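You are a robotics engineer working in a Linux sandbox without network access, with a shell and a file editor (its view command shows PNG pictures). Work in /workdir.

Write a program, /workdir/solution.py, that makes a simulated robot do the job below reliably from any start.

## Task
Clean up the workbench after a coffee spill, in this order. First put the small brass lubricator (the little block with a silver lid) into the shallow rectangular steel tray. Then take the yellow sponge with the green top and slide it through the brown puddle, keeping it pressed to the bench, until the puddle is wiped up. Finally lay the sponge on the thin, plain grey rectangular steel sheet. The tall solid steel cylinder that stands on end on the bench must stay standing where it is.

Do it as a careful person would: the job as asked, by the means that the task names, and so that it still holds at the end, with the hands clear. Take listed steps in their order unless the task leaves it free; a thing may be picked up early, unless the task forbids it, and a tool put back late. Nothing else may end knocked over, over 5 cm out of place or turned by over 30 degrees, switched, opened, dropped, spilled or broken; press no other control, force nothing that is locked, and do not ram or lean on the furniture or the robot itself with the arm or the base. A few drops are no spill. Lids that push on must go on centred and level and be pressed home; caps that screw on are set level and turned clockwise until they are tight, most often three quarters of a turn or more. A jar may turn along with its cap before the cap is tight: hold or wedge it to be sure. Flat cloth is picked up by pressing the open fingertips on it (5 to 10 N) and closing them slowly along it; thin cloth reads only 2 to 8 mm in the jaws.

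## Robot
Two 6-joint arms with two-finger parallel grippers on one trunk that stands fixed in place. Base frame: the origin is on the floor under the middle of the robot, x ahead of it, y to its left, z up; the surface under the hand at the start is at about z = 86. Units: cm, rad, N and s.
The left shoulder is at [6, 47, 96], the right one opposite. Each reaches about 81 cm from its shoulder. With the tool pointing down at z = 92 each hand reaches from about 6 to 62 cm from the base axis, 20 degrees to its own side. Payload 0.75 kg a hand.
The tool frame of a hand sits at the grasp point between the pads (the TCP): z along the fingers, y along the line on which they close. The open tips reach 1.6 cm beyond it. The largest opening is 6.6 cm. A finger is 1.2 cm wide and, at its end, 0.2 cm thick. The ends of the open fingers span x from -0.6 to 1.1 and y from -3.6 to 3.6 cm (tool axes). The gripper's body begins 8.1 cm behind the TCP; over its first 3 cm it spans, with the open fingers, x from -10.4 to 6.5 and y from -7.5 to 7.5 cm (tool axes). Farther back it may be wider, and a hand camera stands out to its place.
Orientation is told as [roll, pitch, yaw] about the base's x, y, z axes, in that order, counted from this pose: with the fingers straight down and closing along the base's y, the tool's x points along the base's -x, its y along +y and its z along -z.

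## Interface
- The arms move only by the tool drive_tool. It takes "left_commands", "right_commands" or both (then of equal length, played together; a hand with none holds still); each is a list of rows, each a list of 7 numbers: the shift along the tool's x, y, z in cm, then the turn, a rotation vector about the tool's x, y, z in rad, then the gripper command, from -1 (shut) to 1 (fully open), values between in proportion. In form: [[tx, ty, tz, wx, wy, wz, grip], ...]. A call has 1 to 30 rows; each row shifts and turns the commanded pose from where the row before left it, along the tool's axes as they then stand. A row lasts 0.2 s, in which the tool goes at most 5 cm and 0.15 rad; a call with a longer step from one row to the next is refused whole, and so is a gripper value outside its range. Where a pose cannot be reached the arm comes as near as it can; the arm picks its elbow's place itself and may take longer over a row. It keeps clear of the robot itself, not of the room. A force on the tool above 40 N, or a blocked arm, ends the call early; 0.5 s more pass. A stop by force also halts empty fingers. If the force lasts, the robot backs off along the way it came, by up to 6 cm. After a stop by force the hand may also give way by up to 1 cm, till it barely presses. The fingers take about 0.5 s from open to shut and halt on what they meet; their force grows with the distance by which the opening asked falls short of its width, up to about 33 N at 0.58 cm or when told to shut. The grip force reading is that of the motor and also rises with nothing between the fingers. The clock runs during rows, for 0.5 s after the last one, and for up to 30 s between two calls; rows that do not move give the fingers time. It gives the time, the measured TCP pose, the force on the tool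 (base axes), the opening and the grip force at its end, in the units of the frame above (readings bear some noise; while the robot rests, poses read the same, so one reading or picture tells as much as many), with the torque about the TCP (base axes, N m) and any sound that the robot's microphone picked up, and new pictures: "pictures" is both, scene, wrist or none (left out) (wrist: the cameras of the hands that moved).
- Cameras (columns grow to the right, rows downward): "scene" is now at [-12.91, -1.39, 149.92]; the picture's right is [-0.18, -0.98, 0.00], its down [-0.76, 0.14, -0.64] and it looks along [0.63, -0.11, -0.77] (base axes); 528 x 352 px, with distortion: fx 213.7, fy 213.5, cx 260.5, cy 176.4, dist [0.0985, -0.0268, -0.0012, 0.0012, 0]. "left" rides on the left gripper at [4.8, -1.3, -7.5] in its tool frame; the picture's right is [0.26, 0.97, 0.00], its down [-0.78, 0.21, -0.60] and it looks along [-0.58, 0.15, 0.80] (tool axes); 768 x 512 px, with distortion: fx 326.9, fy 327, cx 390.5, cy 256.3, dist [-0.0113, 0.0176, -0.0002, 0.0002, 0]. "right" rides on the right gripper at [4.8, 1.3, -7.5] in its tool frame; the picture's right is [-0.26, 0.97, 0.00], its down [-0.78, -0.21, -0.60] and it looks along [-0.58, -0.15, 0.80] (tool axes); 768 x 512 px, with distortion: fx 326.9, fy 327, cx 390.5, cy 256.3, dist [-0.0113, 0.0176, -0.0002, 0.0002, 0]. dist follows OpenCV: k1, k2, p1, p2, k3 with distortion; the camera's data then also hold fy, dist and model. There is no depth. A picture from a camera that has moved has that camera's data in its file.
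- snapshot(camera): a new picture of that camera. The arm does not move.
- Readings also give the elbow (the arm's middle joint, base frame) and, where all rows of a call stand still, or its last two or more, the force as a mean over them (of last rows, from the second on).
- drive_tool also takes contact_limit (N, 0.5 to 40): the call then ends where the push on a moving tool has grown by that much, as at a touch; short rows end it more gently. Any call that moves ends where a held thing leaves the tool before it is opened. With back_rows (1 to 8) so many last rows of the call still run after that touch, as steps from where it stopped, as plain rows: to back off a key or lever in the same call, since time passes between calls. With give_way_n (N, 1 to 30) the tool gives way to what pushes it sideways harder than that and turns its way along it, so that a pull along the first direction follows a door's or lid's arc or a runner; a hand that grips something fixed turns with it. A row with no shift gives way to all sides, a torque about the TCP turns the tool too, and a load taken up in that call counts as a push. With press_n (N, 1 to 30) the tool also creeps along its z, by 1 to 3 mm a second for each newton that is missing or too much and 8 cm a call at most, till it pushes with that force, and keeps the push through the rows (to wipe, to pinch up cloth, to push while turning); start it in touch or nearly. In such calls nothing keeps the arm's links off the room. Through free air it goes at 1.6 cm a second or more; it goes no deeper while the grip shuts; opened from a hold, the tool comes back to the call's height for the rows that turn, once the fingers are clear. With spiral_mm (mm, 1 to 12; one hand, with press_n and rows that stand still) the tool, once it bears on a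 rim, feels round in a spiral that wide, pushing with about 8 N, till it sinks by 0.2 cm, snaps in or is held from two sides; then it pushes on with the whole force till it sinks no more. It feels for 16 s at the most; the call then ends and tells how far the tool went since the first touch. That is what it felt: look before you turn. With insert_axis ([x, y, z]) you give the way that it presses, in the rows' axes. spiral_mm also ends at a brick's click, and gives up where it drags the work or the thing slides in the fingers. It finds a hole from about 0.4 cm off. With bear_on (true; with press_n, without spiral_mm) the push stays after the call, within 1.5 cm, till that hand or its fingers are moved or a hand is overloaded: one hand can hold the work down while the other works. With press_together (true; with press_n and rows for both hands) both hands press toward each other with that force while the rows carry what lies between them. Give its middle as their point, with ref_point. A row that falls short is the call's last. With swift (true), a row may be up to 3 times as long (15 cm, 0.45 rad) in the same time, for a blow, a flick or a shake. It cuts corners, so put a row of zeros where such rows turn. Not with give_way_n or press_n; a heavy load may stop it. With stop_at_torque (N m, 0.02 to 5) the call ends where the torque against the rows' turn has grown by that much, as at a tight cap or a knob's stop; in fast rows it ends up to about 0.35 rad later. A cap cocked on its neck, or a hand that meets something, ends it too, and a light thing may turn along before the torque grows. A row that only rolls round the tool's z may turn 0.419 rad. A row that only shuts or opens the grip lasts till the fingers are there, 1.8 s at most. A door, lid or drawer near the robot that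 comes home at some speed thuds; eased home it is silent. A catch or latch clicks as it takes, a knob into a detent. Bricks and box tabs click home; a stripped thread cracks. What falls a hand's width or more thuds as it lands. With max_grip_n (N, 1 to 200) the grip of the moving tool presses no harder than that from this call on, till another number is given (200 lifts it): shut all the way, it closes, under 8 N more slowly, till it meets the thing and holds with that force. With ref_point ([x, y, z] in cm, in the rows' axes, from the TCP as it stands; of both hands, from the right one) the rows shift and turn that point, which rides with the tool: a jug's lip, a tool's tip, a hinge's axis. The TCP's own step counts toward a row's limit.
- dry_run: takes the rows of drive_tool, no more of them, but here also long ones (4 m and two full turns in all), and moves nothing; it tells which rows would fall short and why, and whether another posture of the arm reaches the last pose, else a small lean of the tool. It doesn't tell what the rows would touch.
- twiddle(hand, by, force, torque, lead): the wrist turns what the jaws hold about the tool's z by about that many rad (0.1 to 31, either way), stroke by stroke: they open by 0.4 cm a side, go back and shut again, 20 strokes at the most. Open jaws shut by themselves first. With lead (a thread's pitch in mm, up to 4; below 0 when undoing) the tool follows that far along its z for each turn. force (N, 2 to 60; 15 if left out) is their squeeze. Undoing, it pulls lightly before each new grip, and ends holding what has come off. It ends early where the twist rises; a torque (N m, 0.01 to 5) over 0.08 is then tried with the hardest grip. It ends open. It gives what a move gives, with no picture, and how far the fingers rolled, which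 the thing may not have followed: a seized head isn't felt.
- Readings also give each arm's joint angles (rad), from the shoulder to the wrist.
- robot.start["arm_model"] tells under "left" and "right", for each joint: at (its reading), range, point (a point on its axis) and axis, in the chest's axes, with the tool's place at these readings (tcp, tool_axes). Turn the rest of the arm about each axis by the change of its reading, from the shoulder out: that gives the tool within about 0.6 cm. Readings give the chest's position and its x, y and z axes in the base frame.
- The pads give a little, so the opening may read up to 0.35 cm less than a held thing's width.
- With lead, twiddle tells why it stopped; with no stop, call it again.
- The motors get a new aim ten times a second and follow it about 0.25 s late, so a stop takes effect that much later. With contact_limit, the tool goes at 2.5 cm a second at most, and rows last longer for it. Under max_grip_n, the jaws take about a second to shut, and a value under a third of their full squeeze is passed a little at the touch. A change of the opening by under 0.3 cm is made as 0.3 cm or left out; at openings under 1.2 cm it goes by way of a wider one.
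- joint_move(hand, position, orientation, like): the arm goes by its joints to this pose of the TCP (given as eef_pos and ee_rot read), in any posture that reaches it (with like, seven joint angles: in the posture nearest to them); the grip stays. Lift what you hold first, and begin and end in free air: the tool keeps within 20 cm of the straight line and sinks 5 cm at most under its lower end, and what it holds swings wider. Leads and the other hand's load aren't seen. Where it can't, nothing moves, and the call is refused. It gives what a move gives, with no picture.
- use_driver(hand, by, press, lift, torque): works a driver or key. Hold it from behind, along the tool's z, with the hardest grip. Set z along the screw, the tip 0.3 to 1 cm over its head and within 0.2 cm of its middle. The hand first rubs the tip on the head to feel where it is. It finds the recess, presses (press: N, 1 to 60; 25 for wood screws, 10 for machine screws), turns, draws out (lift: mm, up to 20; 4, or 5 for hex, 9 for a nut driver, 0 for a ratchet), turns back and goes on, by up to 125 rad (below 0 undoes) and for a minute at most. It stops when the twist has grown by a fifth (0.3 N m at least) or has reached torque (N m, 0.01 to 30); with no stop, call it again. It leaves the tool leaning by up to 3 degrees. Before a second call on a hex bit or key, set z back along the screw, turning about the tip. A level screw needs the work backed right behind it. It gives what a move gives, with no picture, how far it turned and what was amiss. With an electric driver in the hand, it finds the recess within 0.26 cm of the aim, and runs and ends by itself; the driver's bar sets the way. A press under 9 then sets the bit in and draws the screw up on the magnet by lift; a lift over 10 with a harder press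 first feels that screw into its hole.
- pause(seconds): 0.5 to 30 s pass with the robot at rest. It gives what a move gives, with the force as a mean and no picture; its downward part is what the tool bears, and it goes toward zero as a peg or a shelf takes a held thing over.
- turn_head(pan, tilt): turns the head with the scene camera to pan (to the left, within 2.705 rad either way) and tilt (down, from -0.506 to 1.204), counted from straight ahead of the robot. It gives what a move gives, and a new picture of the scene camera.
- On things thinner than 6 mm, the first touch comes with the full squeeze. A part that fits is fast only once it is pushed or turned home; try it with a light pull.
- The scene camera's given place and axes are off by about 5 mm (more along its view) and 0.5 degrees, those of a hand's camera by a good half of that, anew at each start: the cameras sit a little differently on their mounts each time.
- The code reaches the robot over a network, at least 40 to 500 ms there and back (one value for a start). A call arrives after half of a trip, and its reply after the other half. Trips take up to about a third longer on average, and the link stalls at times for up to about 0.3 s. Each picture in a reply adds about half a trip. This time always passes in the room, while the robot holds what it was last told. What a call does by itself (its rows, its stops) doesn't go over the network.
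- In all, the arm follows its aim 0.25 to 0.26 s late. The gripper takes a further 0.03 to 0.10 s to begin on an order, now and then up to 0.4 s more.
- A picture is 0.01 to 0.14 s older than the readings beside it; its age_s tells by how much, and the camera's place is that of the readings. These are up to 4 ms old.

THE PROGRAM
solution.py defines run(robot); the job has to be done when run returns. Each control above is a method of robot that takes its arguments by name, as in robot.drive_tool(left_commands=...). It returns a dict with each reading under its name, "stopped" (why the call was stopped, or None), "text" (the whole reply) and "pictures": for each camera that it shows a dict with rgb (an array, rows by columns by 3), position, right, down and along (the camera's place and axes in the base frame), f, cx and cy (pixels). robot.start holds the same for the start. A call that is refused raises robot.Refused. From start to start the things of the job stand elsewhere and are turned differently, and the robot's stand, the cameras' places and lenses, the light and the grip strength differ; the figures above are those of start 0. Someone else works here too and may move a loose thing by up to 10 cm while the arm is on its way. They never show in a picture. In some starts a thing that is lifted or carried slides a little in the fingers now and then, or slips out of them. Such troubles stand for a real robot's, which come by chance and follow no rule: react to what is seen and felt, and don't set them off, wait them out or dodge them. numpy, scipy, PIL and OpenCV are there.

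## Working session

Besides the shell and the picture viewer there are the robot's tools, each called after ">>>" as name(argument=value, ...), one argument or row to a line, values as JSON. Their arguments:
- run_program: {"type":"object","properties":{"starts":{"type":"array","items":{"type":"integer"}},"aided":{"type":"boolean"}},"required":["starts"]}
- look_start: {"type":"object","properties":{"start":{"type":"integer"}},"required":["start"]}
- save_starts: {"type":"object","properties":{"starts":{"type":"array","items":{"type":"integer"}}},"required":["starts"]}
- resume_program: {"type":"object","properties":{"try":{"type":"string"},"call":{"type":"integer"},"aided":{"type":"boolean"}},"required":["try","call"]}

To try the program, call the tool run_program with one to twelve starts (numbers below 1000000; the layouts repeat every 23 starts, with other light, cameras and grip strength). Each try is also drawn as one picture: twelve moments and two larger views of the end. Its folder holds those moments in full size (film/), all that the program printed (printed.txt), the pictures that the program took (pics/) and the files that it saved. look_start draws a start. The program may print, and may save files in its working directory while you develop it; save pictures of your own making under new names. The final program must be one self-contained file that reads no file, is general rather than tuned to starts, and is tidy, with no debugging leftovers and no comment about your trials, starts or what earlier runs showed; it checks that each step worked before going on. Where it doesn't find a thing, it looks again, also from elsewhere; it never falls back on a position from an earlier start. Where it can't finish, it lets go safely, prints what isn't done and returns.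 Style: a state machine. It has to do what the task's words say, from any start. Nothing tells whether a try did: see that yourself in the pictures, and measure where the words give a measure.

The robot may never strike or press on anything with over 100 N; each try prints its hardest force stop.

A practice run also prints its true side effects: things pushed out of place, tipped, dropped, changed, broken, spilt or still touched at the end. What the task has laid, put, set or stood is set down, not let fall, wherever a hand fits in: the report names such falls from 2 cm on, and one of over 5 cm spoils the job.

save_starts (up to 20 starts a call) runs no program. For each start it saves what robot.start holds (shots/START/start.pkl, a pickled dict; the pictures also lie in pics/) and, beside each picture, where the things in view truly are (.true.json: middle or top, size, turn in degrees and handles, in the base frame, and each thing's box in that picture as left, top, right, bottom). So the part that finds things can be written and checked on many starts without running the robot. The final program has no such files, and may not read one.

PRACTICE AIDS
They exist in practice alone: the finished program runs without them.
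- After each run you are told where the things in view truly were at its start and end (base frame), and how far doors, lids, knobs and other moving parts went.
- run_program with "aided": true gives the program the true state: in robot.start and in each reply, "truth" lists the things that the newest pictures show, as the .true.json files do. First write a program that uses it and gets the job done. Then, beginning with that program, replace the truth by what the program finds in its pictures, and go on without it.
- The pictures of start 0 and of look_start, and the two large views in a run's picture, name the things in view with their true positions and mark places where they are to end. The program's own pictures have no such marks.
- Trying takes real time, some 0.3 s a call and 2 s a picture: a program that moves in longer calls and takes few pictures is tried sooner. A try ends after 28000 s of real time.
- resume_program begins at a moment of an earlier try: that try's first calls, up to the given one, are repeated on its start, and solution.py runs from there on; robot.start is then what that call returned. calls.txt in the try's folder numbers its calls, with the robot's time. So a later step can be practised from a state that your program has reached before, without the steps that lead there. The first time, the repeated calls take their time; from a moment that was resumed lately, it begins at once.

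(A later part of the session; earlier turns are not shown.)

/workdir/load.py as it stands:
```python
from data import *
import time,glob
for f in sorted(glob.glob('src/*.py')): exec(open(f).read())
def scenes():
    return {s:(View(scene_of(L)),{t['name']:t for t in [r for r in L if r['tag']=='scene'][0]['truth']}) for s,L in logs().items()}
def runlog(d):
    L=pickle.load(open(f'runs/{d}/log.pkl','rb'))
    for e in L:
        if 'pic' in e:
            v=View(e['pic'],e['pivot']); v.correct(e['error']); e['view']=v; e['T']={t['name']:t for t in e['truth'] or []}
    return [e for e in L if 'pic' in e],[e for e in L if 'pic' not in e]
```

```bash
cd /workdir && cat src/b_view.py src/c_find.py
```

```text
# ---------------------------------------------------------------- cameras

def bench_colour(samples):
    """The bench's own tints, from samples (three tints, red) that also show stains, things and glare."""
    warmth, red = samples[:, 0] - samples[:, 1], samples[:, 3]
    excess = warmth - np.percentile(warmth, 70, method="nearest")
    rough = np.median(samples[np.abs(excess) < 0.15], axis=0)
    unclipped = (excess > -0.15) & (excess < 0.3) & (samples[:, 2] > rough[2] - 0.5) & (red < 251)
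    if rough[3] > 240 and unclipped.sum() > 20:
        rough[:2] = np.median(samples[unclipped, :2], axis=0)
    return rough[:3]


class View:
    """A picture with its camera. `error` (shift, turn about `pivot`) corrects the pose that was read."""

    def __init__(self, picture, pivot=None, position=None):
        self.rgb = picture["rgb"].astype(np.float32)
        self.matrix = np.array([[picture["f"], 0, picture["cx"]],
                                [0, picture.get("fy", picture["f"]), picture["cy"]], [0, 0, 1.0]])
        self.dist = np.array(picture.get("dist", np.zeros(5)), float)
        self.read_axes = spin(rotvec(np.array([picture["right"], picture["down"], picture["along"]], float).T))
        self.read_position = np.array(picture["position"] if position is None else position, float)
        self.on_hand = pivot is not None
        self.pivot = np.array(pivot, float) if self.on_hand else self.read_position
        self.correct(np.zeros(6))
        self.clear = self._not_robot()

    def _not_robot(self):
        value = cv2.blur(self.rgb.max(2), (5, 5))
        if not self.on_hand:
            return np.ones(value.shape, np.float32)
        red, green, blue = np.moveaxis(cv2.blur(self.rgb, (5, 5)), -1, 0)
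        grey = (red - blue < 0.3 * value + 4) & (green - np.maximum(red, blue) < 0.12 * value + 2)
        dark = grey & (value < 0.42 * np.percentile(value, 85))
        dark = cv2.morphologyEx(dark.astype(np.uint8), cv2.MORPH_OPEN, np.ones((11, 11), np.uint8))
        return 1 - cv2.dilate(dark, np.ones((13, 13), np.uint8)).astype(np.float32)

    def placed(self, error):
        turn = spin(error[3:])
        return turn @ self.read_axes, self.pivot + error[:3] + turn @ (self.read_position - self.pivot)

    def correct(self, error):
        self.error = np.array(error, float)
        self.axes, self.position = self.placed(self.error)

    @property
    def height(self):
        return self.position[2] - BENCH

    def pixels(self, local):
        """Pixels of points that are given in the camera's own axes."""
        depth = np.maximum(local[..., 2], 1e-3)
        x, y = np.clip(local[..., 0] / depth, -1.8, 1.8), np.clip(local[..., 1] / depth, -1.8, 1.8)
        k1, k2, p1, p2, k3 = self.dist
        r2 = np.minimum(x * x + y * y, 2.6)
        gain = 1 + r2 * (k1 + r2 * (k2 + r2 * k3))
        u = x * gain + 2 * p1 * x * y + p2 * (r2 + 2 * x * x)
        v = y * gain + p1 * (r2 + 2 * y * y) + 2 * p2 * x * y
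        return np.stack([u, v], -1) * self.matrix.diagonal()[:2] + self.matrix[:2, 2]

    def project(self, points):
        return self.pixels((np.asarray(points, float) - self.position) @ self.axes)

    def sample(self, image, points):
        return lookup(image, self.project(points))

    def sees(self, points):
        return self.sample(self.clear, points) > 0.99

    def drop(self, points, z):
        """Where the lines of sight through these points cross the height z."""
        rays = np.asarray(points, float) - self.position
        return self.position + rays * (z - self.position[2]) / rays[..., 2:]

    def tints(self):
        """Logarithms of red over green, blue over green, and green, counted from the bare bench's.

        Where the bench is overexposed, it is given its own colour back."""
        red, green, blue = np.moveaxis(np.log(cv2.GaussianBlur(self.rgb, (0, 0), 0.6) + 4), -1, 0)
        tints = np.stack([red - green, blue - green, green], -1)
        grid = bench_grid((28, -45), (60, 42), 0.7)
        both = np.dstack([tints, self.rgb[..., 0]])
        samples = self.sample(both, grid)[self.sees(grid)]
        if len(samples) < 50:
            samples = both[::8, ::8].reshape(-1, 4)
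        tints -= bench_colour(samples)
        tints[(self.rgb[..., 0] > 250) & (-0.04 < tints[..., 1]) & (tints[..., 1] < 0.18), :2] = 0
        return tints

    def texture(self, grid, step):
        """The bench's fine pattern as seen from straight above, and where it is in sight."""
        image = np.log(self.rgb + 12)
        blur = 0.4 * step * self.matrix[0, 0] / self.height
        if blur > 0.5:
            image = cv2.GaussianBlur(image, (0, 0), blur)
        seen = self.sees(grid) & (np.linalg.norm(grid[..., :2] - self.position[:2], axis=-1) < 2.2 * self.height)
        weight = seen.astype(np.float32)
        top = self.sample(image, grid) * weight[..., None]
        fine, wide = (cv2.GaussianBlur(top, (0, 0), s) / (cv2.GaussianBlur(weight, (0, 0), s)[..., None] + 1e-4)
                      for s in (0.9, 4.0))
        return (fine - wide) * weight[..., None], seen


class Ties:
    """Patches of the bench that two views both show."""

    def __init__(self, old, new, step, reach, half=12):
        self.old, self.new, self.height = old, new, new.height
        grid = bench_grid(np.maximum(new.position[:2] - 2.2 * new.height, [19, -70]),
                          np.minimum(new.position[:2] + 2.2 * new.height, [68, 70]), step)
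        (first, seen_first), (second, seen_second) = old.texture(grid, step), new.texture(grid, step)
        n = int(np.ceil(reach / step))
        first = cv2.copyMakeBorder(first, n, n, n, n, cv2.BORDER_CONSTANT)
        both = seen_first & seen_second
        found = []
        for i, j in itertools.product(*(range(half, size - half, half) for size in both.shape)):
            patch = np.s_[i - half:i + half + 1, j - half:j + half + 1]
            if both[patch].mean() < 0.85:
                continue
            window = first[i - half:i + half + 1 + 2 * n, j - half:j + half + 1 + 2 * n]
            peak = self._peak(cv2.matchTemplate(window, second[patch], cv2.TM_CCOEFF_NORMED))
            if peak:
                found.append([*grid[i, j], *(grid[i, j, :2] + (peak[0] - n) * step), BENCH, *peak[1].ravel() / step])
        found = np.array(found).reshape(-1, 10)
        self.rays = (found[:, 3:6] - old.position) @ old.axes, (found[:, :3] - new.position) @ new.axes
        self.weights = found[:, 6:].reshape(-1, 2, 2)

    @staticmethod
    def _peak(scores):
        """The best match's place and, from the peak's sharpness, its weight in each direction."""
        i, j = np.unravel_index(scores.argmax(), scores.shape)
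        if scores[i, j] < 0.55 or not (0 < i < scores.shape[0] - 1 and 0 < j < scores.shape[1] - 1):
            return None
        q = scores[i - 1:i + 2, j - 1:j + 2].astype(float)
        mixed = (q[0, 2] + q[2, 0] - q[0, 0] - q[2, 2]) / 4
        bend, ways = np.linalg.eigh([[2 * q[1, 1] - q[0, 1] - q[2, 1], mixed],
                                     [mixed, 2 * q[1, 1] - q[1, 0] - q[1, 2]]])
        bend = np.maximum(bend, 1e-4)
        shift = ways @ (ways.T @ [(q[2, 1] - q[0, 1]) / 2, (q[1, 2] - q[1, 0]) / 2] / bend)
        return np.array([i, j]) + np.clip(shift, -1, 1), 3 * (ways * np.sqrt(bend / (1.03 - q[1, 1]))).T

    def gaps(self, errors):
        spots = []
        for view, rays in zip((self.old, self.new), self.rays):
            axes, position = view.placed(errors.get(view, view.error))
            way = rays @ axes.T
            spots.append(position[:2] + way[:, :2] * (BENCH - position[2]) / np.minimum(way[:, 2:], -1e-3))
        return (spots[0] - spots[1]) * self.height / (position[2] - BENCH)

    def misfit(self, errors):
        return np.einsum("nij,nj->ni", self.weights, self.gaps(errors))

    def agreeing(self):
        return int((np.linalg.norm(self.misfit({}), axis=1) < 2).sum())


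def adjust(views, ties, softness):
    """Correct the poses of these hand views until their patches of the bench coincide."""
    def residuals(x):
        errors = dict(zip(views, x.reshape(-1, 6)))
        parts = [error / [0.7, 0.7, 0.7, 0.08, 0.08, 0.08] for error in errors.values()]
        for tie in ties:
            misfit = tie.misfit(errors)
            size = (misfit ** 2).sum(1, keepdims=True) / softness ** 2 + 1e-9
            parts.append((misfit * np.sqrt(np.log1p(size) / size)).ravel())
        return np.concatenate(parts)

    fit = least_squares(residuals, np.concatenate([view.error for view in views]), max_nfev=25,
                        x_scale=np.tile([1, 1, 1, 0.05, 0.05, 0.05], len(views)))
    for view, error in zip(views, fit.x.reshape(-1, 6)):
        view.correct(error)


def turn_to_match(ties):
    """Turn a hand view about the fingertips to where most of its patches vote for."""
    view = ties.new
    gaps = ties.gaps({})
    slopes = np.stack([(ties.gaps({view: view.error + 0.01 * way}) - gaps) / 0.01 for way in np.eye(6)[3:]], -1)
    turns = np.radians(list(itertools.product(range(-10, 11), repeat=3)))
    left = gaps + np.einsum("nij,kj->kni", slopes, turns)
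    votes = np.exp(-(left ** 2).sum(-1) / 0.7).sum(1) - np.linalg.norm(turns, axis=1)
    view.correct(view.error + np.r_[0, 0, 0, turns[votes.argmax()]])


FINGER_OUTLINE = np.array([[1.42, 4.53, -1.0], [0.93, 3.3, 1.6], [-0.12, 3.3, 1.6], [-0.98, 3.52, -1.0]])


def camera_mount(views, place, axes):
    """Where a hand's camera sits in the tool frame, from the outline of the open fingertips."""
    lens = views[0]
    share = np.linspace(0.08, 0.92, 14)[:, None]
    points, normals = [], []
    for outline in (FINGER_OUTLINE, FINGER_OUTLINE * [1, -1, 1]):
        corners = lens.pixels((outline - place) @ axes)
        for k in range(3):
            normal = (corners[k + 1] - corners[k])[::-1] * [1, -1]
            normal *= np.sign(normal @ (corners[k:k + 2].mean(0) - corners.mean(0))) / np.linalg.norm(normal)
            points.append(outline[k] + share * (outline[k + 1] - outline[k]))
            normals.append(np.tile(normal, (len(share), 1)))
    points, normals = np.concatenate(points), np.concatenate(normals)
    values = [np.log(view.rgb.max(2) + 10) for view in views]

    def score(places, scale):
        uv = lens.pixels((points - places[:, None]) @ axes)
        out = normals * max(0.8, 5 * scale)
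        return sum(np.tanh((lookup(value, uv + out) - lookup(value, uv - out)) / 0.7).mean(1) for value in values)

    rough, _ = climb(score, place, 0.13, 1, span=7)
    return climb(score, rough, 0.13, 5, span=2)[0]


# ---------------------------------------------------------------- finding things

STEEL, SHAFT = (-0.22, 0.32), (-0.03, 0.05, -0.45)
GREEN, GREEN_SHEEN = (-0.63, 0.0), (-0.33, 0.04)
YELLOW, YELLOW_SHEEN = (-0.11, -0.27), (-0.18, -0.13)
TABLE = bench_grid((18, -70), (80, 62), 0.5)


class Slab:
    """A rectangular thing: its size, the heights between which it shows its colours, and those colours."""

    def __init__(self, length, width, low, high, *colours):
        self.half, self.low, self.high, self.colours = np.array([length, width]) / 2, BENCH + low, BENCH + high, colours


TRAY, SHEET = Slab(15, 10, 2.2, 2.2, STEEL), Slab(16, 11, 0, 0.3, STEEL)
SPONGE = Slab(9.4, 6.4, 2.6, 3.2, GREEN, GREEN_SHEEN)
UPTURNED_SPONGE = Slab(9.4, 6.4, 0.6, 3.2, YELLOW, YELLOW_SHEEN)
TRAY_FLOOR = BENCH + 0.4
BILLET_RADIUS, BILLET_TOP = 2.0, BENCH + 14


class Found:
    """Where a thing is: its middle, the bearing of its long side, and how well the picture bears that out."""

    def __init__(self, centre, yaw, score, face="top"):
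        self.centre, self.yaw, self.score, self.face = np.array(centre, float), float(yaw), float(score), face

    def local(self, points):
        return ((np.asarray(points, float) - self.centre) @ spin([0, 0, self.yaw]))[..., :2]

    def outside(self, points, half):
        """Distance of points from the outline; below zero within it."""
        excess = np.abs(self.local(points)) - half
        return np.linalg.norm(np.maximum(excess, 0), axis=-1) + np.minimum(excess.max(-1), 0)


def patch_of(x, y, z, step):
    """Points that fill the ranges x and y at the height z."""
    return bench_grid((x[0], y[0]), (x[1] + 1e-6, y[1] + 1e-6), step, z).reshape(-1, 3)


def lay_out(rows, points):
    """Model points (x, y, height) for each row (x, y, yaw), or for one found thing."""
    if isinstance(rows, Found):
        return lay_out(np.array([[*rows.centre[:2], rows.yaw]]), points)[0]
    cos, sin = np.cos(rows[:, 2:3]), np.sin(rows[:, 2:3])
    x, y, z = np.moveaxis(points, -1, 0)
    return np.stack([rows[:, :1] + cos * x - sin * y, rows[:, 1:2] + sin * x + cos * y, z + 0 * cos], -1)


def peaks(response, grid, count, spacing):
    """The highest responses that lie at least spacing apart, each as (point, value, index)."""
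    response, found = response.copy(), []
    for _ in range(count):
        index = np.unravel_index(response.argmax(), response.shape)
        found.append((grid[index], float(response[index]), index))
        response[np.linalg.norm(grid[..., :2] - grid[index][:2], axis=-1) < spacing] = -9
    return found


def ring_filter(inner, outer, step):
    cells = np.arange(-np.ceil(outer / step), np.ceil(outer / step) + 1) * step
    radius = np.hypot(cells, cells[:, None])
    ring = (radius > inner) & (radius < outer)
    return ring / ring.sum()


def likeness(view, *colours):
    """One at these colours, zero at the bench's and at any other."""
    gaps = [np.linalg.norm(view.tints[..., :2] - colour, axis=-1) / np.linalg.norm(colour)
            for colour in np.float32(colours)]
    return np.clip(1.25 - 1.4 * np.min(gaps, 0), 0, 1)


def fit_slab(view, slab, guess):
    """Fit the outline of a rectangular thing to the edges of its colour; from close by, its height as well."""
    image = likeness(view, *slab.colours)
    normals = np.repeat([[0, 1, 0], [0, -1, 0], [1, 0, 0], [-1, 0, 0]], [14, 14, 9, 9], axis=0)
    along = np.concatenate([np.linspace(-0.78, 0.78, count) for count in (14, 14, 9, 9)])[:, None]
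    edge = (normals + along * np.abs(normals[:, [1, 0, 2]])) * [*slab.half, 0]
    facing = (guess.local(view.position) - edge[:, :2]) * normals[:, :2]
    edge[:, 2] = np.where(facing.sum(1) > 0, slab.low, slab.high)
    pixel = np.linalg.norm(view.position - guess.centre) / view.matrix[0, 0]
    sight = (guess.centre - view.position) / (guess.centre - view.position)[2]

    def contrast(rows, width):
        inner, outer = (view.project(lay_out(rows, edge + way * normals) + rows[:, 3:, None] * sight)
                        for way in (-width, width))
        seen = lookup(view.clear, inner) * lookup(view.clear, outer)
        return (lookup(image, inner) - lookup(image, outer)) * seen, seen

    steps = np.array([0.5, 0.5, 0.06, 0.4 if view.height < 20 else 0])
    best, _ = climb(lambda rows, scale: contrast(rows, max(1.5 * pixel, 0.5 * scale))[0].mean(1),
                    [*guess.centre[:2], guess.yaw, 0], steps, 6, span=2)
    edges, seen = contrast(best[None], 1.5 * pixel + 0.1)
    return Found(at(best, slab.high) + best[3] * sight, best[2], edges.sum() / max(seen.sum(), 0.6 * seen.size))


def find_slabs(view, slab, count=1):
    """The likeliest places of a rectangular thing anywhere in the picture."""
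    grid = TABLE + [0, 0, (slab.low + slab.high) / 2 - BENCH]
    top = view.sample(likeness(view, *slab.colours), grid)
    patch = bench_grid((-11, -11), (11.1, 11.1), 0.5)
    yaws = np.arange(0, np.pi, np.pi / 24)
    responses = []
    for yaw in yaws:
        gap = Found((0, 0, 0), yaw, 0).outside(patch, slab.half)
        inner, ring = gap < 0, (gap > 0.5) & (gap < 2)
        responses.append(cv2.filter2D(top, -1, inner / inner.sum() - ring / ring.sum()))
    responses = np.array(responses)
    return [fit_slab(view, slab, Found(point, yaws[responses[(np.s_[:], *index)].argmax()], value))
            for point, value, index in peaks(responses.max(0), grid, count, 10) if value > 0.45]


def track_slab(view, slab, last):
    """Find a rectangular thing again, where it was or a hand's breadth from there."""
    fits = [fit_slab(view, slab, last)] + find_slabs(view, slab, 2)
    best = max((fit for fit in fits if apart(fit.centre, last.centre) < 14), key=lambda fit: fit.score)
    return best if best.score > 0.35 else None


def moved_slab(view, slab, last):
    """The place of a partly hidden thing: the known one, unless it clearly shows somewhere else."""
    found = track_slab(view, slab, last)
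    return found if found and found.score > 0.55 and apart(found.centre, last.centre) > 2 else last


def cast_box(view, probes, rows, half, height, roll=0.0):
    """For a box at each row (x, y, yaw): which lines of sight through the probes hit it, and how far up its z axis."""
    axes = Rotation.from_euler("ZX", np.c_[rows[:, 2], np.full(len(rows), roll)]).as_matrix()
    eye = (view.position - np.c_[rows[:, :2], np.full(len(rows), height)])[:, None] @ axes
    rays = (probes - view.position) @ axes + 1e-9
    enter = ((-eye - np.sign(rays) * half) / rays).max(-1)
    leave = ((-eye + np.sign(rays) * half) / rays).min(-1)
    return enter < leave, eye[..., 2] + enter * rays[..., 2]


def fit_sponge(view, spot, green, yellow, face):
    """Fit the sponge, with this face up, to the green and the yellow round a spot."""
    roll, height = {"top": (0, 1.6), "side": (np.pi / 2, 3.2), "bottom": (np.pi, 1.6)}[face]
    probes = bench_grid(spot[:2] - 11, spot[:2] + 11, 0.45, spot[2])
    probes = probes[view.sees(probes)]
    greens, yellows = view.sample(green, probes), view.sample(yellow, probes)

    def overlap(rows, _):
        hit, level = cast_box(view, probes, rows, np.array([*SPONGE.half, 1.6]), BENCH + height, roll)
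        shared = (hit * np.where(level > 1.0, greens, yellows)).sum(1)
        return shared / (hit.sum(1) + (greens + yellows).sum() - shared + 1)

    rows = np.array([[*view.drop(spot, BENCH + height)[:2], yaw] for yaw in np.arange(24) * np.pi / 12])
    best, top = climb(overlap, rows[overlap(rows, 1).argmax()], np.array([0.6, 0.6, 0.12]), 3, span=2)
    return Found(at(best, BENCH + 2 * height), best[2], top, face)


def find_sponge(view):
    """The sponge, with the face that is up. On its side, its green face looks to the right of its yaw."""
    green, yellow, pale = (likeness(view, *colours) * view.clear
                           for colours in ([GREEN], [YELLOW], UPTURNED_SPONGE.colours))
    grid = TABLE + 2.5 * UP
    fits = [fit_sponge(view, spot, green, pale if face == "bottom" else yellow, face)
            for spot, value, _ in peaks(cv2.blur(view.sample(green + pale, grid), (13, 13)), grid, 3, 12) if value > 0.3
            for face in ("top", "side", "bottom")]
    return max((fit for fit in fits if fit.score > 0.38), key=lambda fit: fit.score, default=None)


def find_steel(view):
    """The tray and the sheet, each or None. The sheet is evenly lit, while the tray's walls shade its inside."""
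    inside = patch_of((-6.9, 6.9), (-4.6, 4.6), BENCH + 0.6, 0.4)
    trays, sheets = [], []
    for thing in find_slabs(view, SHEET, 3):
        if view.sample(view.tints[..., 2], lay_out(thing, inside)).std() < 0.06:
            sheets.append(thing)
        else:
            trays.append(fit_slab(view, TRAY, thing))
    return [max((thing for thing in kind if thing.score > 0.4), key=lambda thing: thing.score, default=None)
            for kind in (trays, sheets)]


def find_billet(view):
    """The standing cylinder: a light steel top on a dull shaft that is darker than the bench round its foot."""
    steel, light = likeness(view, STEEL), view.tints[..., 2]
    dull = np.exp(-(((view.tints - np.float32(SHAFT)) / np.float32([0.12, 0.2, 0.22])) ** 2).sum(-1))
    ring = np.array([flat(angle) for angle in np.arange(8) * np.pi / 4])
    heights = np.linspace(BENCH + 0.7, BILLET_TOP - 3, 8)[:, None] * UP

    def score(rows, _):
        foot = np.c_[rows, np.zeros(len(rows))][:, None]
        away = (foot - view.position) * [1, 1, 0]
        away /= np.linalg.norm(away, axis=-1, keepdims=True)
        across = np.cross(UP, away)

        def step(inner, outer):
            rise = view.sample(light, foot + outer) - view.sample(light, foot + inner)
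            return np.tanh(np.maximum(rise, -rise - 0.25) / 0.3).mean(1)

        outline = sum(step(heights[:5] + 1.4 * way, heights[:5] + 2.6 * way) for way in (across, -across))
        outline += step(heights[0] - 2 * away, BENCH * UP - 2.8 * away)
        shaft = sum(view.sample(dull, foot + heights + gap * across).mean(1) for gap in (-1.2, 0, 1.2)) / 3
        lid = view.sample(steel, foot + BILLET_TOP * UP + 1.3 * ring).mean(1)
        return shaft * (0.3 + outline) / 3.3 * (0.2 + 0.8 * lid)

    spots = TABLE[TABLE[..., 0] < 72][:, :2]
    best, top = climb(score, spots[score(spots, 1).argmax()], 0.25, 2)
    return Found(at(best, BENCH), 0, top) if top > 0.3 else None


def fit_lid(view, near):
    """The upright lubricator by the two silver plates of its lid; its yaw points to the brighter one."""
    steel, z = likeness(view, STEEL), BENCH + 3
    pale = np.maximum(steel, np.clip((view.rgb[..., 2] - 205) / 25, 0, 1))
    plates = [patch_of(x, (-0.8, 0.8), z, 0.2) for x in ((-1.15, -0.75), (-0.05, 0.35))]
    gap = patch_of((-0.4, -0.4), (-0.8, 0.8), z, 0.2)
    border = np.concatenate([patch_of((x, x), (-0.8, 0.8), z, 0.2) for x in (-1.6, 0.8)]
                            + [patch_of((-1.2, 0.4), (y, y), z, 0.2) for y in (-1.25, 1.25)])

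    def mean(image, rows, points):
        return view.sample(image, lay_out(rows, points)).mean(1)

    def score(rows, _):
        lid = np.minimum(*(mean(steel, rows, plate) for plate in plates))
        return lid - 0.4 * mean(steel, rows, gap) - 0.8 * mean(pale, rows, border)

    rows = np.array([[*(near + 0.4 * flat(yaw))[:2], yaw] for yaw in np.arange(12) * np.pi / 12])
    fits = [climb(score, row, np.array([0.15, 0.15, 0.12]), 3, span=2) for row in rows[np.argsort(-score(rows, 1))[:4]]]
    best, top = max(fits, key=lambda fit: fit[1])
    if np.subtract(*(mean(view.tints[..., 2], best[None], plate) for plate in plates)) > 0:
        best = np.array([*(best - 0.8 * flat(best[2]))[:2], best[2] + np.pi])
    return Found(at(best, BENCH + 1.5), best[2], top)


def find_lid(view, near, radius):
    """The upright lubricator within this radius: a small patch of steel that has the lid's shape."""
    grid = bench_grid(near[:2] - radius - 2, near[:2] + radius + 2, 0.2, BENCH + 3)
    steel = view.sample(likeness(view, STEEL) * view.clear, grid)
    response = cv2.blur(steel, (9, 9)) - 2.5 * cv2.filter2D(steel, -1, ring_filter(1.8, 2.6, 0.2))
    fits = [fit_lid(view, point) for point, value, _ in peaks(response, grid, 5, 2) if value > 0.05]
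    return max((fit for fit in fits if fit.score > 0.47), key=lambda fit: fit.score, default=None)


def find_body(view, near, puddle):
    """The lubricator on any of its faces: a small box with a slightly brown top and much browner sides."""
    probes = bench_grid(near[:2] - 4.5, near[:2] + 4.5, 0.2, BENCH + 1.3)
    usable = view.sees(probes) & ~within(view.drop(probes, BENCH), puddle, 1.3)
    if usable.mean() < 0.3:
        return None
    warmth = view.sample(view.tints[..., 0] - view.tints[..., 1], probes)
    warmth -= np.median(warmth[usable])
    lid = (warmth < -0.15) & (cv2.dilate((usable & (warmth > 0.2)).astype(np.uint8), np.ones((7, 7))) > 0)
    brown = np.where(lid, 0.25, np.clip(warmth, 0, 0.35))[usable]
    probes, brown = probes[usable], brown - brown.mean()

    def match(rows, _):
        hit, level = cast_box(view, probes, rows, np.array([1.4, 1.4, 1.3]), BENCH + 1.3)
        model = hit * np.where(level > 1.29, 0.4, 1.0)
        model -= model.mean(1, keepdims=True)
        return model @ brown / (np.linalg.norm(model, axis=1) * np.linalg.norm(brown) + 2)

    best, top = climb(match, [*near[:2], 0], np.array([0.6, 0.6, 0.24]), 4)
    return Found(at(best, BENCH + 1.3), best[2], top, "side") if top > 0.4 else None


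def brass_in_tray(view, tray):
    """Whether a lump of brass, with steel all round it, shows through the tray's opening."""
    grid = bench_grid(tray.centre[:2] - 12, tray.centre[:2] + 12, 0.2, TRAY.high)
    warmth = view.sample(view.tints[..., 0] - view.tints[..., 1], grid)
    brass = ((warmth > -0.2) & view.sees(grid) & (tray.outside(grid, TRAY.half) < -0.6)).astype(np.uint8)
    _, _, stats, middles = cv2.connectedComponentsWithStats(cv2.morphologyEx(brass, cv2.MORPH_CLOSE, np.ones((5, 5))))
    return any(2.5 < area * 0.04 < 20 and tray.outside(grid[int(i), int(j)], TRAY.half) < -1.3
               for area, (j, i) in zip(stats[1:, cv2.CC_STAT_AREA], middles[1:]))


def block_candidates(view, count=4):
    """Small dark things on bare bench, those with a silver top first."""
    light = view.sample(view.tints[..., 2], TABLE + UP)
    warmth = view.sample(view.tints[..., 0] - view.tints[..., 1], TABLE + UP)
    lid = cv2.blur(view.sample(likeness(view, STEEL), TABLE + 3 * UP), (3, 3))
    bare = cv2.filter2D(((light > -0.35) & (np.abs(warmth) < 0.2)).astype(np.float32), -1, ring_filter(3, 4.5, 0.5))
    dark = np.clip(-cv2.blur(light, (3, 3)), 0, 0.6)
    response = (dark + 0.5 * lid) * bare ** 2 * (TABLE[..., 0] < 66) * (np.abs(TABLE[..., 1]) < 45)
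    return [Found(point, 0, value) for point, value, _ in peaks(response, TABLE + 1.5 * UP, count, 5) if value > 0.25]


def wetness(view, points):
    """One where coffee stands, less where only a film is left; shadows and grey stains give zero."""
    tints = view.sample(view.tints, points)
    return np.minimum((tints[..., 0] - 0.02) / 0.2, -tints[..., 2] / 0.35) * view.sees(points)


def find_puddle(view):
    """Points of the bench that the puddle covers, or None."""
    grid = bench_grid((20, -45), (68, 45), 0.4)
    wet = cv2.morphologyEx((wetness(view, grid) > 0.45).astype(np.uint8), cv2.MORPH_CLOSE, np.ones((3, 3)))
    count, labels, stats, _ = cv2.connectedComponentsWithStats(wet)
    areas = stats[1:, cv2.CC_STAT_AREA] * 0.16
    return grid[labels == 1 + areas.argmax()] if count > 1 and areas.max() > 15 else None


def remains(view, puddle):
    """What is still wet where the puddle was, or None."""
    grid = bench_grid(puddle.min(0)[:2] - 3, puddle.max(0)[:2] + 3, 0.3)
    wet = (wetness(view, grid) > 0.3) & within(grid, puddle, 1.5)
    return grid[wet] if wet.sum() * 0.09 > 0.4 else None


def within(grid, points, radius):
    return cKDTree(np.reshape(points, (-1, 3))[:, :2]).query(grid[..., :2])[0] < radius


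def room_map(mask):
    """For each cell of TABLE, the distance to the nearest marked one; below zero within the marked ones."""
    mask = mask.astype(np.uint8)
    return 0.5 * (cv2.distanceTransform(1 - mask, cv2.DIST_L2, 5) - cv2.distanceTransform(mask, cv2.DIST_L2, 5))


def room_at(room, points):
    cells = (np.asarray(points)[..., :2] - TABLE[0, 0, :2]) / 0.5
    return lookup(room, np.clip(cells, 0, np.array(room.shape) - 1)[..., ::-1])


def clutter(view):
    """Cells of TABLE that are not bare bench, and among them those of dark machinery, which may stand tall."""
    tints = view.sample(view.tints, TABLE)
    odd = (np.linalg.norm(tints[..., :2], axis=-1) > 0.2) | (tints[..., 2] < -0.6)
    dark = (tints[..., 2] < -0.3) & (tints[..., 1] - tints[..., 0] > 0.25)
    return odd, cv2.morphologyEx(dark.astype(np.uint8), cv2.MORPH_OPEN, np.ones((3, 3))) > 0
```

```bash
cd /workdir && cat st.py t48.py z_dev.py | head -150; ls runs | tail -14; cat runs/037_start126/printed.txt | head; head -60 runs/037_start126/dev.txt
```

```text
# per-run summary of dev logs: python st.py 026
import sys,glob,re
for d in sorted(glob.glob(f'runs/{sys.argv[1]}_*'),key=lambda d:int(d.split('start')[1])):
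    T=open(d+'/dev.txt').read().split('\n'); out=[]; st=''
    for l in T:
        if l.startswith('=='): st=l.split()[1]; out.append('|'+st if st in('take_sponge','lay_sponge','let_go','wipe','tip_sponge','put_back') else '')
        elif 'gauge' in l: out.append('%s/%s'%tuple(l.split()[1:3]))
        elif 'remains' in l: out.append('rem:'+l.split()[1])
        elif 'stopped' in l: out.append('STOP('+l.split('): ')[-1][:22]+')')
        elif 'find_lid None' in l: out.append('nolid@'+st)
        elif 'find_body' in l: out.append('body:'+l.split()[-1])
    print(d[9:],' '.join(o for o in out if o))
exec(open('load.py').read())
import re,sys
rows=[]
for d in sorted(glob.glob(f'runs/{sys.argv[1]}_*')):
    L,_=runlog(d[5:]); S=[e for e in L if e['kind']=='scene']; pu=find_puddle(S[0]['view']); c=pu.mean(0)
    a,b=(topview(e['view'],c[:2]-8,c[:2]+8,0.16) for e in (S[0],S[-1]))
    w=wetness(S[-1]['view'],pu); rows.append(np.vstack([a[:100,:100],b[:100,:100]]))
    z={'r':0,'l':0}
    for l in open(d+'/dev.txt'):
        m=re.search(r' ([lr]) n=.*\(\[[-\d.]+, [-\d.]+, ([\d.]+)\]',l)
        if m: z[m[1]]=max(z[m[1]],float(m[2]))
    print(d[9:],'wet max %.2f p99 %.2f'%(w.max(),np.percentile(w,99)),'lift block %.1f sponge %.1f'%(z['r']-87.5,z['l']-87.6))
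tile(rows,len(rows))

# ---- dev instrumentation
import pickle, time, traceback
np.set_printoptions(precision=2, suppress=True, linewidth=200)
LOG = []; TXT = open('dev.txt', 'w')
def note(*a): print(*a, file=TXT, flush=True)
class Spy:
    def __init__(s, robot): s._r = robot; s.start = robot.start; s.Refused = robot.Refused; s.n = 0; s.t = 0
    def __getattr__(s, k):
        f = getattr(s._r, k)
        def g(**kw):
            r = f(**kw); s.n += 1; s.t = r.get('time', s.t); s.last = r
            if k == 'drive_tool':
                h = 'left' if 'left_commands' in kw else 'right'
                note(f"  #{s.n} t={s.t:.1f} {h[0]} n={len(kw[h+'_commands'])} p={np.array(r[h+'_eef_pos'])} F={r[h+'_wrist_force']} w={r[h+'_gripper_width']} gf={r[h+'_grasp_force']}", *[(t.get('centre'), t.get('top_z')) for t in r.get('truth') or [] if t['name'] == ('sponge' if h == 'left' else 'brass lubricator')], r['stopped'] or '', [l for l in r['text'].split('\n') if 'sound' in l or 'short' in l] or '')
            return r
        return g
def _wrap_state(name):
    f = getattr(Job, name)
    def g(self):
        note(f'== {name} #{self.robot.n} t={self.robot.t:.0f}'); STATE[0] = name; SEQ.append(name); return f(self)
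    g.__name__ = name; setattr(Job, name, g)
STATE = ['']; SEQ = []
for _n in STATES if 'STATES' in globals() else ('survey', 'review', 'seek_block', 'take_block', 'put_block', 'seek_sponge', 'tip_sponge', 'approach_sponge', 'aim_at_sponge', 'take_sponge', 'wipe', 'check_wipe', 'lay_sponge', 'put_back', 'let_go'): _wrap_state(_n)
def _keep(v, kind, truth, **k):
    LOG.append(dict(kind=kind, state=STATE[0], pic=dict(rgb=v.rgb.astype(np.uint8), f=v.matrix[0,0], fy=v.matrix[1,1], cx=v.matrix[0,2], cy=v.matrix[1,2], dist=v.dist, position=v.read_position, right=v.read_axes[:,0], down=v.read_axes[:,1], along=v.read_axes[:,2]), pivot=v.pivot if v.on_hand else None, error=v.error, truth=truth, **k))
_drive = Hand.drive
MOVES = []
def drive(self, aims, *a, **k):
    before = self.reading()[0], self.aim[0]
    try: return _drive(self, aims, *a, **k)
    finally: MOVES.append((self.name, STATE[0], len(aims), *before, self.reading()[0], self.aim[0], self.pose(), self.reply[self.name + '_wrist_force'], self.width, 0, self.sag.copy()))
Hand.drive = drive
_look = Hand.look
_glance = Hand.glance
def glance(self):
    v = _glance(self); _keep(v, self.name, self.robot.last.get('truth'), pose=self.pose()); return v
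Hand.glance = glance
def look(self, scene, afresh=False):
    n = 0 if afresh else len(self.ties); t0 = time.time(); v = _look(self, scene, afresh)
    note('  look', self.name, 'pose', self.pose(), 'err', v.error[:3], np.degrees(v.error[3:]), [(t.agreeing(), len(t.weights)) for t in self.ties[n:]], f'{time.time()-t0:.1f}s')
    LOG[-1].update(error=v.error, pose=self.pose()); return v
Hand.look = look
_head = Job.head_view
def head_view(self, *a):
    v = _head(self, *a); _keep(v, 'scene', self.robot.last.get('truth')); return v
Job.head_view = head_view
def _trace(name):
    f = globals()[name]
    def g(*a, **k):
        r = f(*a, **k)
        note('  ', name, (r.centre, round(np.degrees(r.yaw)), round(r.score, 2)) if isinstance(r, Found) else r if r is None or len(r) <= 6 and np.ndim(r) == 1 else len(r))
        if name == 'plan_wipe': LOG.append(dict(kind='wipe', path=r.copy(), wet=a[2], things=a[3]))
        return r
    globals()[name] = g
for _n in ('track_slab', 'find_lid', 'find_body', 'matched', 'remains', 'plan_wipe'): _trace(_n)
_gauge = Job.gauge_sponge
def gauge(self, pose):
    r = _gauge(self, pose); note('   gauge %.2f %.1f' % (r[0], np.degrees(r[1])), 'bias', self.bias); return r
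Job.gauge_sponge = gauge
def run(robot):
    spy = Spy(robot)
    try: Job(spy).run()
    except Exception: print('CRASH'); note(traceback.format_exc())
    finally: pickle.dump(LOG, open('log.pkl', 'wb')); pickle.dump(MOVES, open('moves.pkl', 'wb')); print(' '.join(n[:3] + n[n.find('_'):][:2] * ('_' in n) for n in SEQ))
034_start6
035_start54
036_start101
037_start115
037_start116
037_start120
037_start122
037_start125
037_start126
037_start131
037_start132
037_start133
037_start136
037_start137
take_block: the lubricator is gone
sur see_b tak_b let_g sur see_b tak_b put_b sur rev see_s app_s aim_a tak_s wip che_w lay_s sur rev let_g
== survey #0 t=0
  #1 t=3.3 l n=12 p=[ 32.26  47.13 112.93] F=[3.2, -0.6, -5.7] w=6.6 gf=0.0 ([38.1, 23.6, 87.6], 89.2)  
  #2 t=6.9 r n=14 p=[ 32.55 -47.15 112.82] F=[-10.5, 1.9, -10.2] w=6.6 gf=0.0 ([41.4, -5.8, 87.5], None)  
== seek_block #3 t=8
  #4 t=13.2 r n=14 p=[ 38.4  -10.7  104.45] F=[-11.5, -13.5, -5.1] w=6.6 gf=0.1 ([41.4, -5.8, 87.5], None)  
  look right pose [ 39.26 -10.81 103.67   0.84   0.17   0.04] err [ 0.92 -0.03  0.86] [1.15 2.04 0.06] [(50, 64)] 1.4s
   find_lid (array([42.9 , -6.14, 87.5 ]), 92, 0.95)
== take_block #5 t=13
   matched [42.9  -6.03 87.    1.6   0.15  0.  ]
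  #6 t=16.8 r n=10 p=[41.82 -7.19 95.65] F=[-12.6, -12.3, -1.2] w=4.81 gf=0.0 ([37.8, -10.3, 87.5], None)  
  look right pose [43.07 -7.55 94.73  1.59  0.15  0.01] err [ 1.19 -0.17  0.72] [ 1.25  2.43 -0.17] [(16, 23), (93, 109)] 1.3s
   find_lid None
== let_go #7 t=17
  #8 t=20.0 r n=7 p=[41.89 -7.06 95.67] F=[-15.6, -15.7, -5.2] w=6.6 gf=0.0 ([37.3, -10.9, 87.5], None)  
== survey #8 t=20
  #9 t=24.4 r n=18 p=[ 31.14 -47.01 112.6 ] F=[-8.9, 1.0, -9.7] w=6.6 gf=0.1 ([37.3, -10.9, 87.5], None)  
   track_slab (array([ 57.31, -23.39,  88.2 ]), 56, 0.66)
   track_slab (array([55.39, 18.83, 86.3 ]), -1, 0.92)
== seek_block #10 t=26
  #11 t=30.2 r n=12 p=[ 35.32 -13.41 103.95] F=[-10.1, -14.9, -7.3] w=6.6 gf=0.0 ([37.3, -10.9, 87.5], None)  
  look right pose [ 35.92 -13.73 102.91   0.83  -0.    -0.02] err [0.79 0.03 0.56] [ 1.22  1.93 -0.05] [(60, 85)] 1.2s
   find_lid (array([ 38.81, -11.23,  87.5 ]), 92, 0.95)
== take_block #12 t=30
   matched [ 38.81 -11.23  87.     1.6    0.     0.  ]
  #13 t=33.8 r n=10 p=[ 37.82 -10.69  96.01] F=[-11.9, -11.7, -1.4] w=4.81 gf=0.1 ([37.3, -10.9, 87.5], None)  
  look right pose [ 38.93 -11.3   94.89   1.6   -0.     0.01] err [ 1.05 -0.17  0.47] [ 1.41  2.54 -0.43] [(33, 38), (118, 138)] 1.5s
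   find_lid (array([ 38.8 , -11.31,  87.5 ]), 93, 0.96)
   matched [ 38.8  -11.31  87.     1.62   0.     0.  ]
  #15 t=36.3 r n=4 p=[ 37.71 -10.74  91.22] F=[2.2, 3.3, 5.4] w=4.81 gf=0.1 ([37.3, -10.9, 87.5], None)  
  look right pose [ 38.89 -11.44  89.98   1.62  -0.     0.  ] err [ 1.09 -0.26  0.34] [ 1.51  2.62 -0.8 ] [(11, 11), (62, 76), (253, 286)] 1.7s
   find_lid (array([ 38.96, -11.33,  87.5 ]), 91, 0.94)
  #17 t=39.0 r n=2 p=[ 37.71 -10.67  91.35] F=[-10.3, -12.8, -2.5] w=4.81 gf=0.1 ([37.3, -10.9, 87.5], None)  
  #18 t=40.1 r n=2 p=[ 37.8  -10.61  90.88] F=[1.2, 3.4, 5.9] w=4.81 gf=0.1 ([37.3, -10.9, 87.5], None)  
  #19 t=41.3 r n=2 p=[ 37.87 -10.68  90.02] F=[1.8, 2.4, 5.4] w=4.81 gf=0.0 ([37.3, -10.9, 87.5], None)  
  #20 t=42.4 r n=2 p=[ 37.68 -10.57  89.43] F=[2.8, 2.5, 5.8] w=4.81 gf=0.0 ([37.3, -10.9, 87.5], None)  
  #21 t=43.5 r n=2 p=[ 37.76 -10.61  88.82] F=[2.3, 1.6, 5.6] w=4.81 gf=0.0 ([37.3, -10.9, 87.5], None)  
  #22 t=44.5 r n=1 p=[ 37.79 -10.63  88.31] F=[1.9, 2.4, 4.7] w=4.81 gf=0.0 ([37.3, -10.9, 87.5], None)  
  #23 t=46.8 r n=7 p=[ 37.8  -10.68  88.19] F=[-3.8, -4.8, 3.9] w=2.34 gf=33.1 ([37.7, -10.9, 87.5], None)  
== put_block #23 t=47
  #24 t=48.0 r n=2 p=[ 37.72 -10.68  89.12] F=[1.2, -1.1, -9.7] w=2.34 gf=32.4 ([37.6, -10.9, 88.4], None)  
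  #25 t=49.1 r n=2 p=[ 37.85 -10.6   90.86] F=[0.8, 2.0, -8.6] w=2.34 gf=33.0 ([37.8, -10.8, 90.2], None)  
  #26 t=50.2 r n=2 p=[ 37.73 -10.71  92.15] F=[-0.1, -1.3, -9.2] w=2.34 gf=33.0 ([37.6, -10.9, 91.5], None)  
  #27 t=51.5 r n=3 p=[ 37.8  -10.62  97.05] F=[-0.4, 0.1, -9.6] w=2.34 gf=33.0 ([37.7, -10.8, 96.4], None)  
  #28 t=52.9 r n=3 p=[ 39.91 -12.37  98.78] F=[-14.3, -14.5, -7.4] w=2.34 gf=32.5 ([39.8, -12.5, 98.1], None)  
  #29 t=54.3 r n=3 p=[ 43.23 -14.85  98.7 ] F=[-16.9, -14.3, -6.9] w=2.34 gf=32.9 ([43.1, -15.0, 98.0], None)  
  #30 t=55.6 r n=3 p=[ 46.41 -17.34  98.65] F=[-17.9, -12.4, -8.7] w=2.34 gf=33.0 ([46.4, -17.4, 98.0], None)  
  #31 t=57.0 r n=3 p=[ 49.66 -19.91  98.59] F=[-19.0, -10.6, -5.3] w=2.34 gf=32.7 ([49.7, -20.0, 98.0], None)  
  #32 t=58.3 r n=3 p=[ 52.66 -22.37  98.64] F=[-17.0, -8.2, -5.1] w=2.34 gf=32.3 ([52.7, -22.4, 98.1], None)  
  #33 t=59.7 r n=3 p=[ 55.7  -24.93  98.49] F=[-20.4, -7.9, -5.8] w=2.34 gf=33.0 ([55.8, -25.0, 97.9], None)  
  #34 t=61.2 r n=4 p=[ 56.85 -25.42  95.37] F=[4.3, 0.7, 5.7] w=2.34 gf=32.7 ([57.0, -25.5, 94.8], None)  
  #35 t=62.8 r n=4 p=[ 57.14 -24.98  92.19] F=[3.3, 0.8, 4.4] w=2.34 gf=32.8 ([57.3, -25.1, 91.6], None)  
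   track_slab (array([ 57.47, -24.18,  88.28]), 54, 0.65)
  #37 t=64.5 r n=2 p=[ 57.12 -24.84  91.48] F=[4.1, 0.8, 4.7] w=2.34 gf=32.9 ([57.3, -24.9, 90.9], None)  
  #38 t=65.6 r n=2 p=[ 57.16 -24.84  90.78] F=[2.5, 0.4, 4.0] w=2.34 gf=32.9 ([57.3, -25.0, 90.2], None)  
  #39 t=66.5 r n=1 p=[ 57.27 -24.75  90.26] F=[3.5, 0.8, 6.1] w=2.34 gf=33.5 ([57.4, -24.9, 89.6], None)  
  #40 t=67.5 r n=1 p=[ 57.33 -24.6   89.45] F=[4.2, 1.2, 4.4] w=2.34 gf=33.0 ([57.5, -24.7, 88.8], None)  
  #41 t=68.5 r n=1 p=[ 57.24 -24.55  88.71] F=[9.2, 3.3, 5.0] w=2.34 gf=33.6 ([57.4, -24.7, 88.1], None)  
  #42 t=69.6 r n=2 p=[ 57.25 -24.47  88.85] F=[-17.4, -7.0, -4.6] w=2.34 gf=33.0 ([57.4, -24.6, 88.2], None)  
  #43 t=70.7 r n=2 p=[ 57.42 -24.41  89.08] F=[-22.3, -7.7, -2.3] w=2.34 gf=32.8 ([57.6, -24.5, 88.5], None)  
  #44 t=71.8 r n=2 p=[ 57.36 -24.38  88.71] F=[9.7, 3.6, 10.4] w=2.34 gf=33.4 ([57.5, -24.5, 88.1], None)  
```

```bash
cd /workdir && cat load.py | head -40; cat t45.py
```

```text
from data import *
import time,glob
for f in sorted(glob.glob('src/*.py')): exec(open(f).read())
def scenes():
    return {s:(View(scene_of(L)),{t['name']:t for t in [r for r in L if r['tag']=='scene'][0]['truth']}) for s,L in logs().items()}
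def runlog(d):
    L=pickle.load(open(f'runs/{d}/log.pkl','rb'))
    for e in L:
        if 'pic' in e:
            v=View(e['pic'],e['pivot']); v.correct(e['error']); e['view']=v; e['T']={t['name']:t for t in e['truth'] or []}
    return [e for e in L if 'pic' in e],[e for e in L if 'pic' not in e]
exec(open('load.py').read())
from multiprocessing import Pool
import types
S=pickle.load(open('sceneviews.pkl','rb'))[:23]
def hand(y):
    h=types.SimpleNamespace(shoulder=np.array([6.,y,96.])); h.radial=lambda p: bearing(np.asarray(p)[:3]-h.shoulder); return h
Rh,Lh=hand(-47),hand(47)
def one(a):
    name,pic,truth=a; T={t['name']:t for t in truth}; v=View(pic); rng=np.random.default_rng(1)
    tray,sheet=find_steel(v); billet=find_billet(v); sp=find_sponge(v); pu=find_puddle(v); odd,dark=clutter(v)
    room=Room(billet,dark&(tray.outside(TABLE,TRAY.half)>2.5)&(TABLE[...,0]>35))
    off=np.minimum(*(sp.outside(v.drop(TABLE,z),SPONGE.half) for z in (BENCH,SPONGE.high))); things=odd&(off>1.2)&~within(TABLE,pu,1.2)
    b0=np.array(T['brass lubricator']['centre']); o=[]; o2=[]
    puts=block_puts(room,Rh,tray,BLOCK_LEANS); sputs=sponge_puts(room,Lh,sheet,SPONGE_LEANS)
    for k in range(8):
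        b=Found(b0+10*flat(k*np.pi/4),rng.uniform(0,6),0)
        th=room_map(things&~within(TABLE,b0+[1,0,0],3.2))
        if room_at(th,b.centre[None])[0]>2.5 and b.centre[0]>23:
            takes,c=block_takes(room,Rh,b,th); c=(c+[puts[1][np.isclose(puts[0][:,4],l)].min() for l in takes[:,4]]).min()
            try: viewpoint(room,Rh,b.centre,17); vp=''
            except Setback: vp='V'
            if c>9 or vp: o.append(f'{b.centre[:2].round()}{c:.0f}{vp}')
        s=Found(sp.centre+10*flat(k*np.pi/4),sp.yaw,0)
        if room_at(room_map(things),lay_out(s,sponge_outline())).min()>0.5 and s.centre[0]>25:
            takes,c=sponge_takes(room,Lh,s,room_map(things)); c=(c+[sputs[1][np.isclose(sputs[0][:,4],l)].min() for l in takes[:,4]]).min()
            try: viewpoint(room,Lh,s.centre,17); vp=''
            except Setback: vp='V'
            if c>9 or vp: o2.append(f'{s.centre[:2].round()}{c:.0f}{vp}')
    return name,o,o2
with Pool(2) as P:
    for r in P.map(one,S):
        if r[1] or r[2]: print(*r)
```

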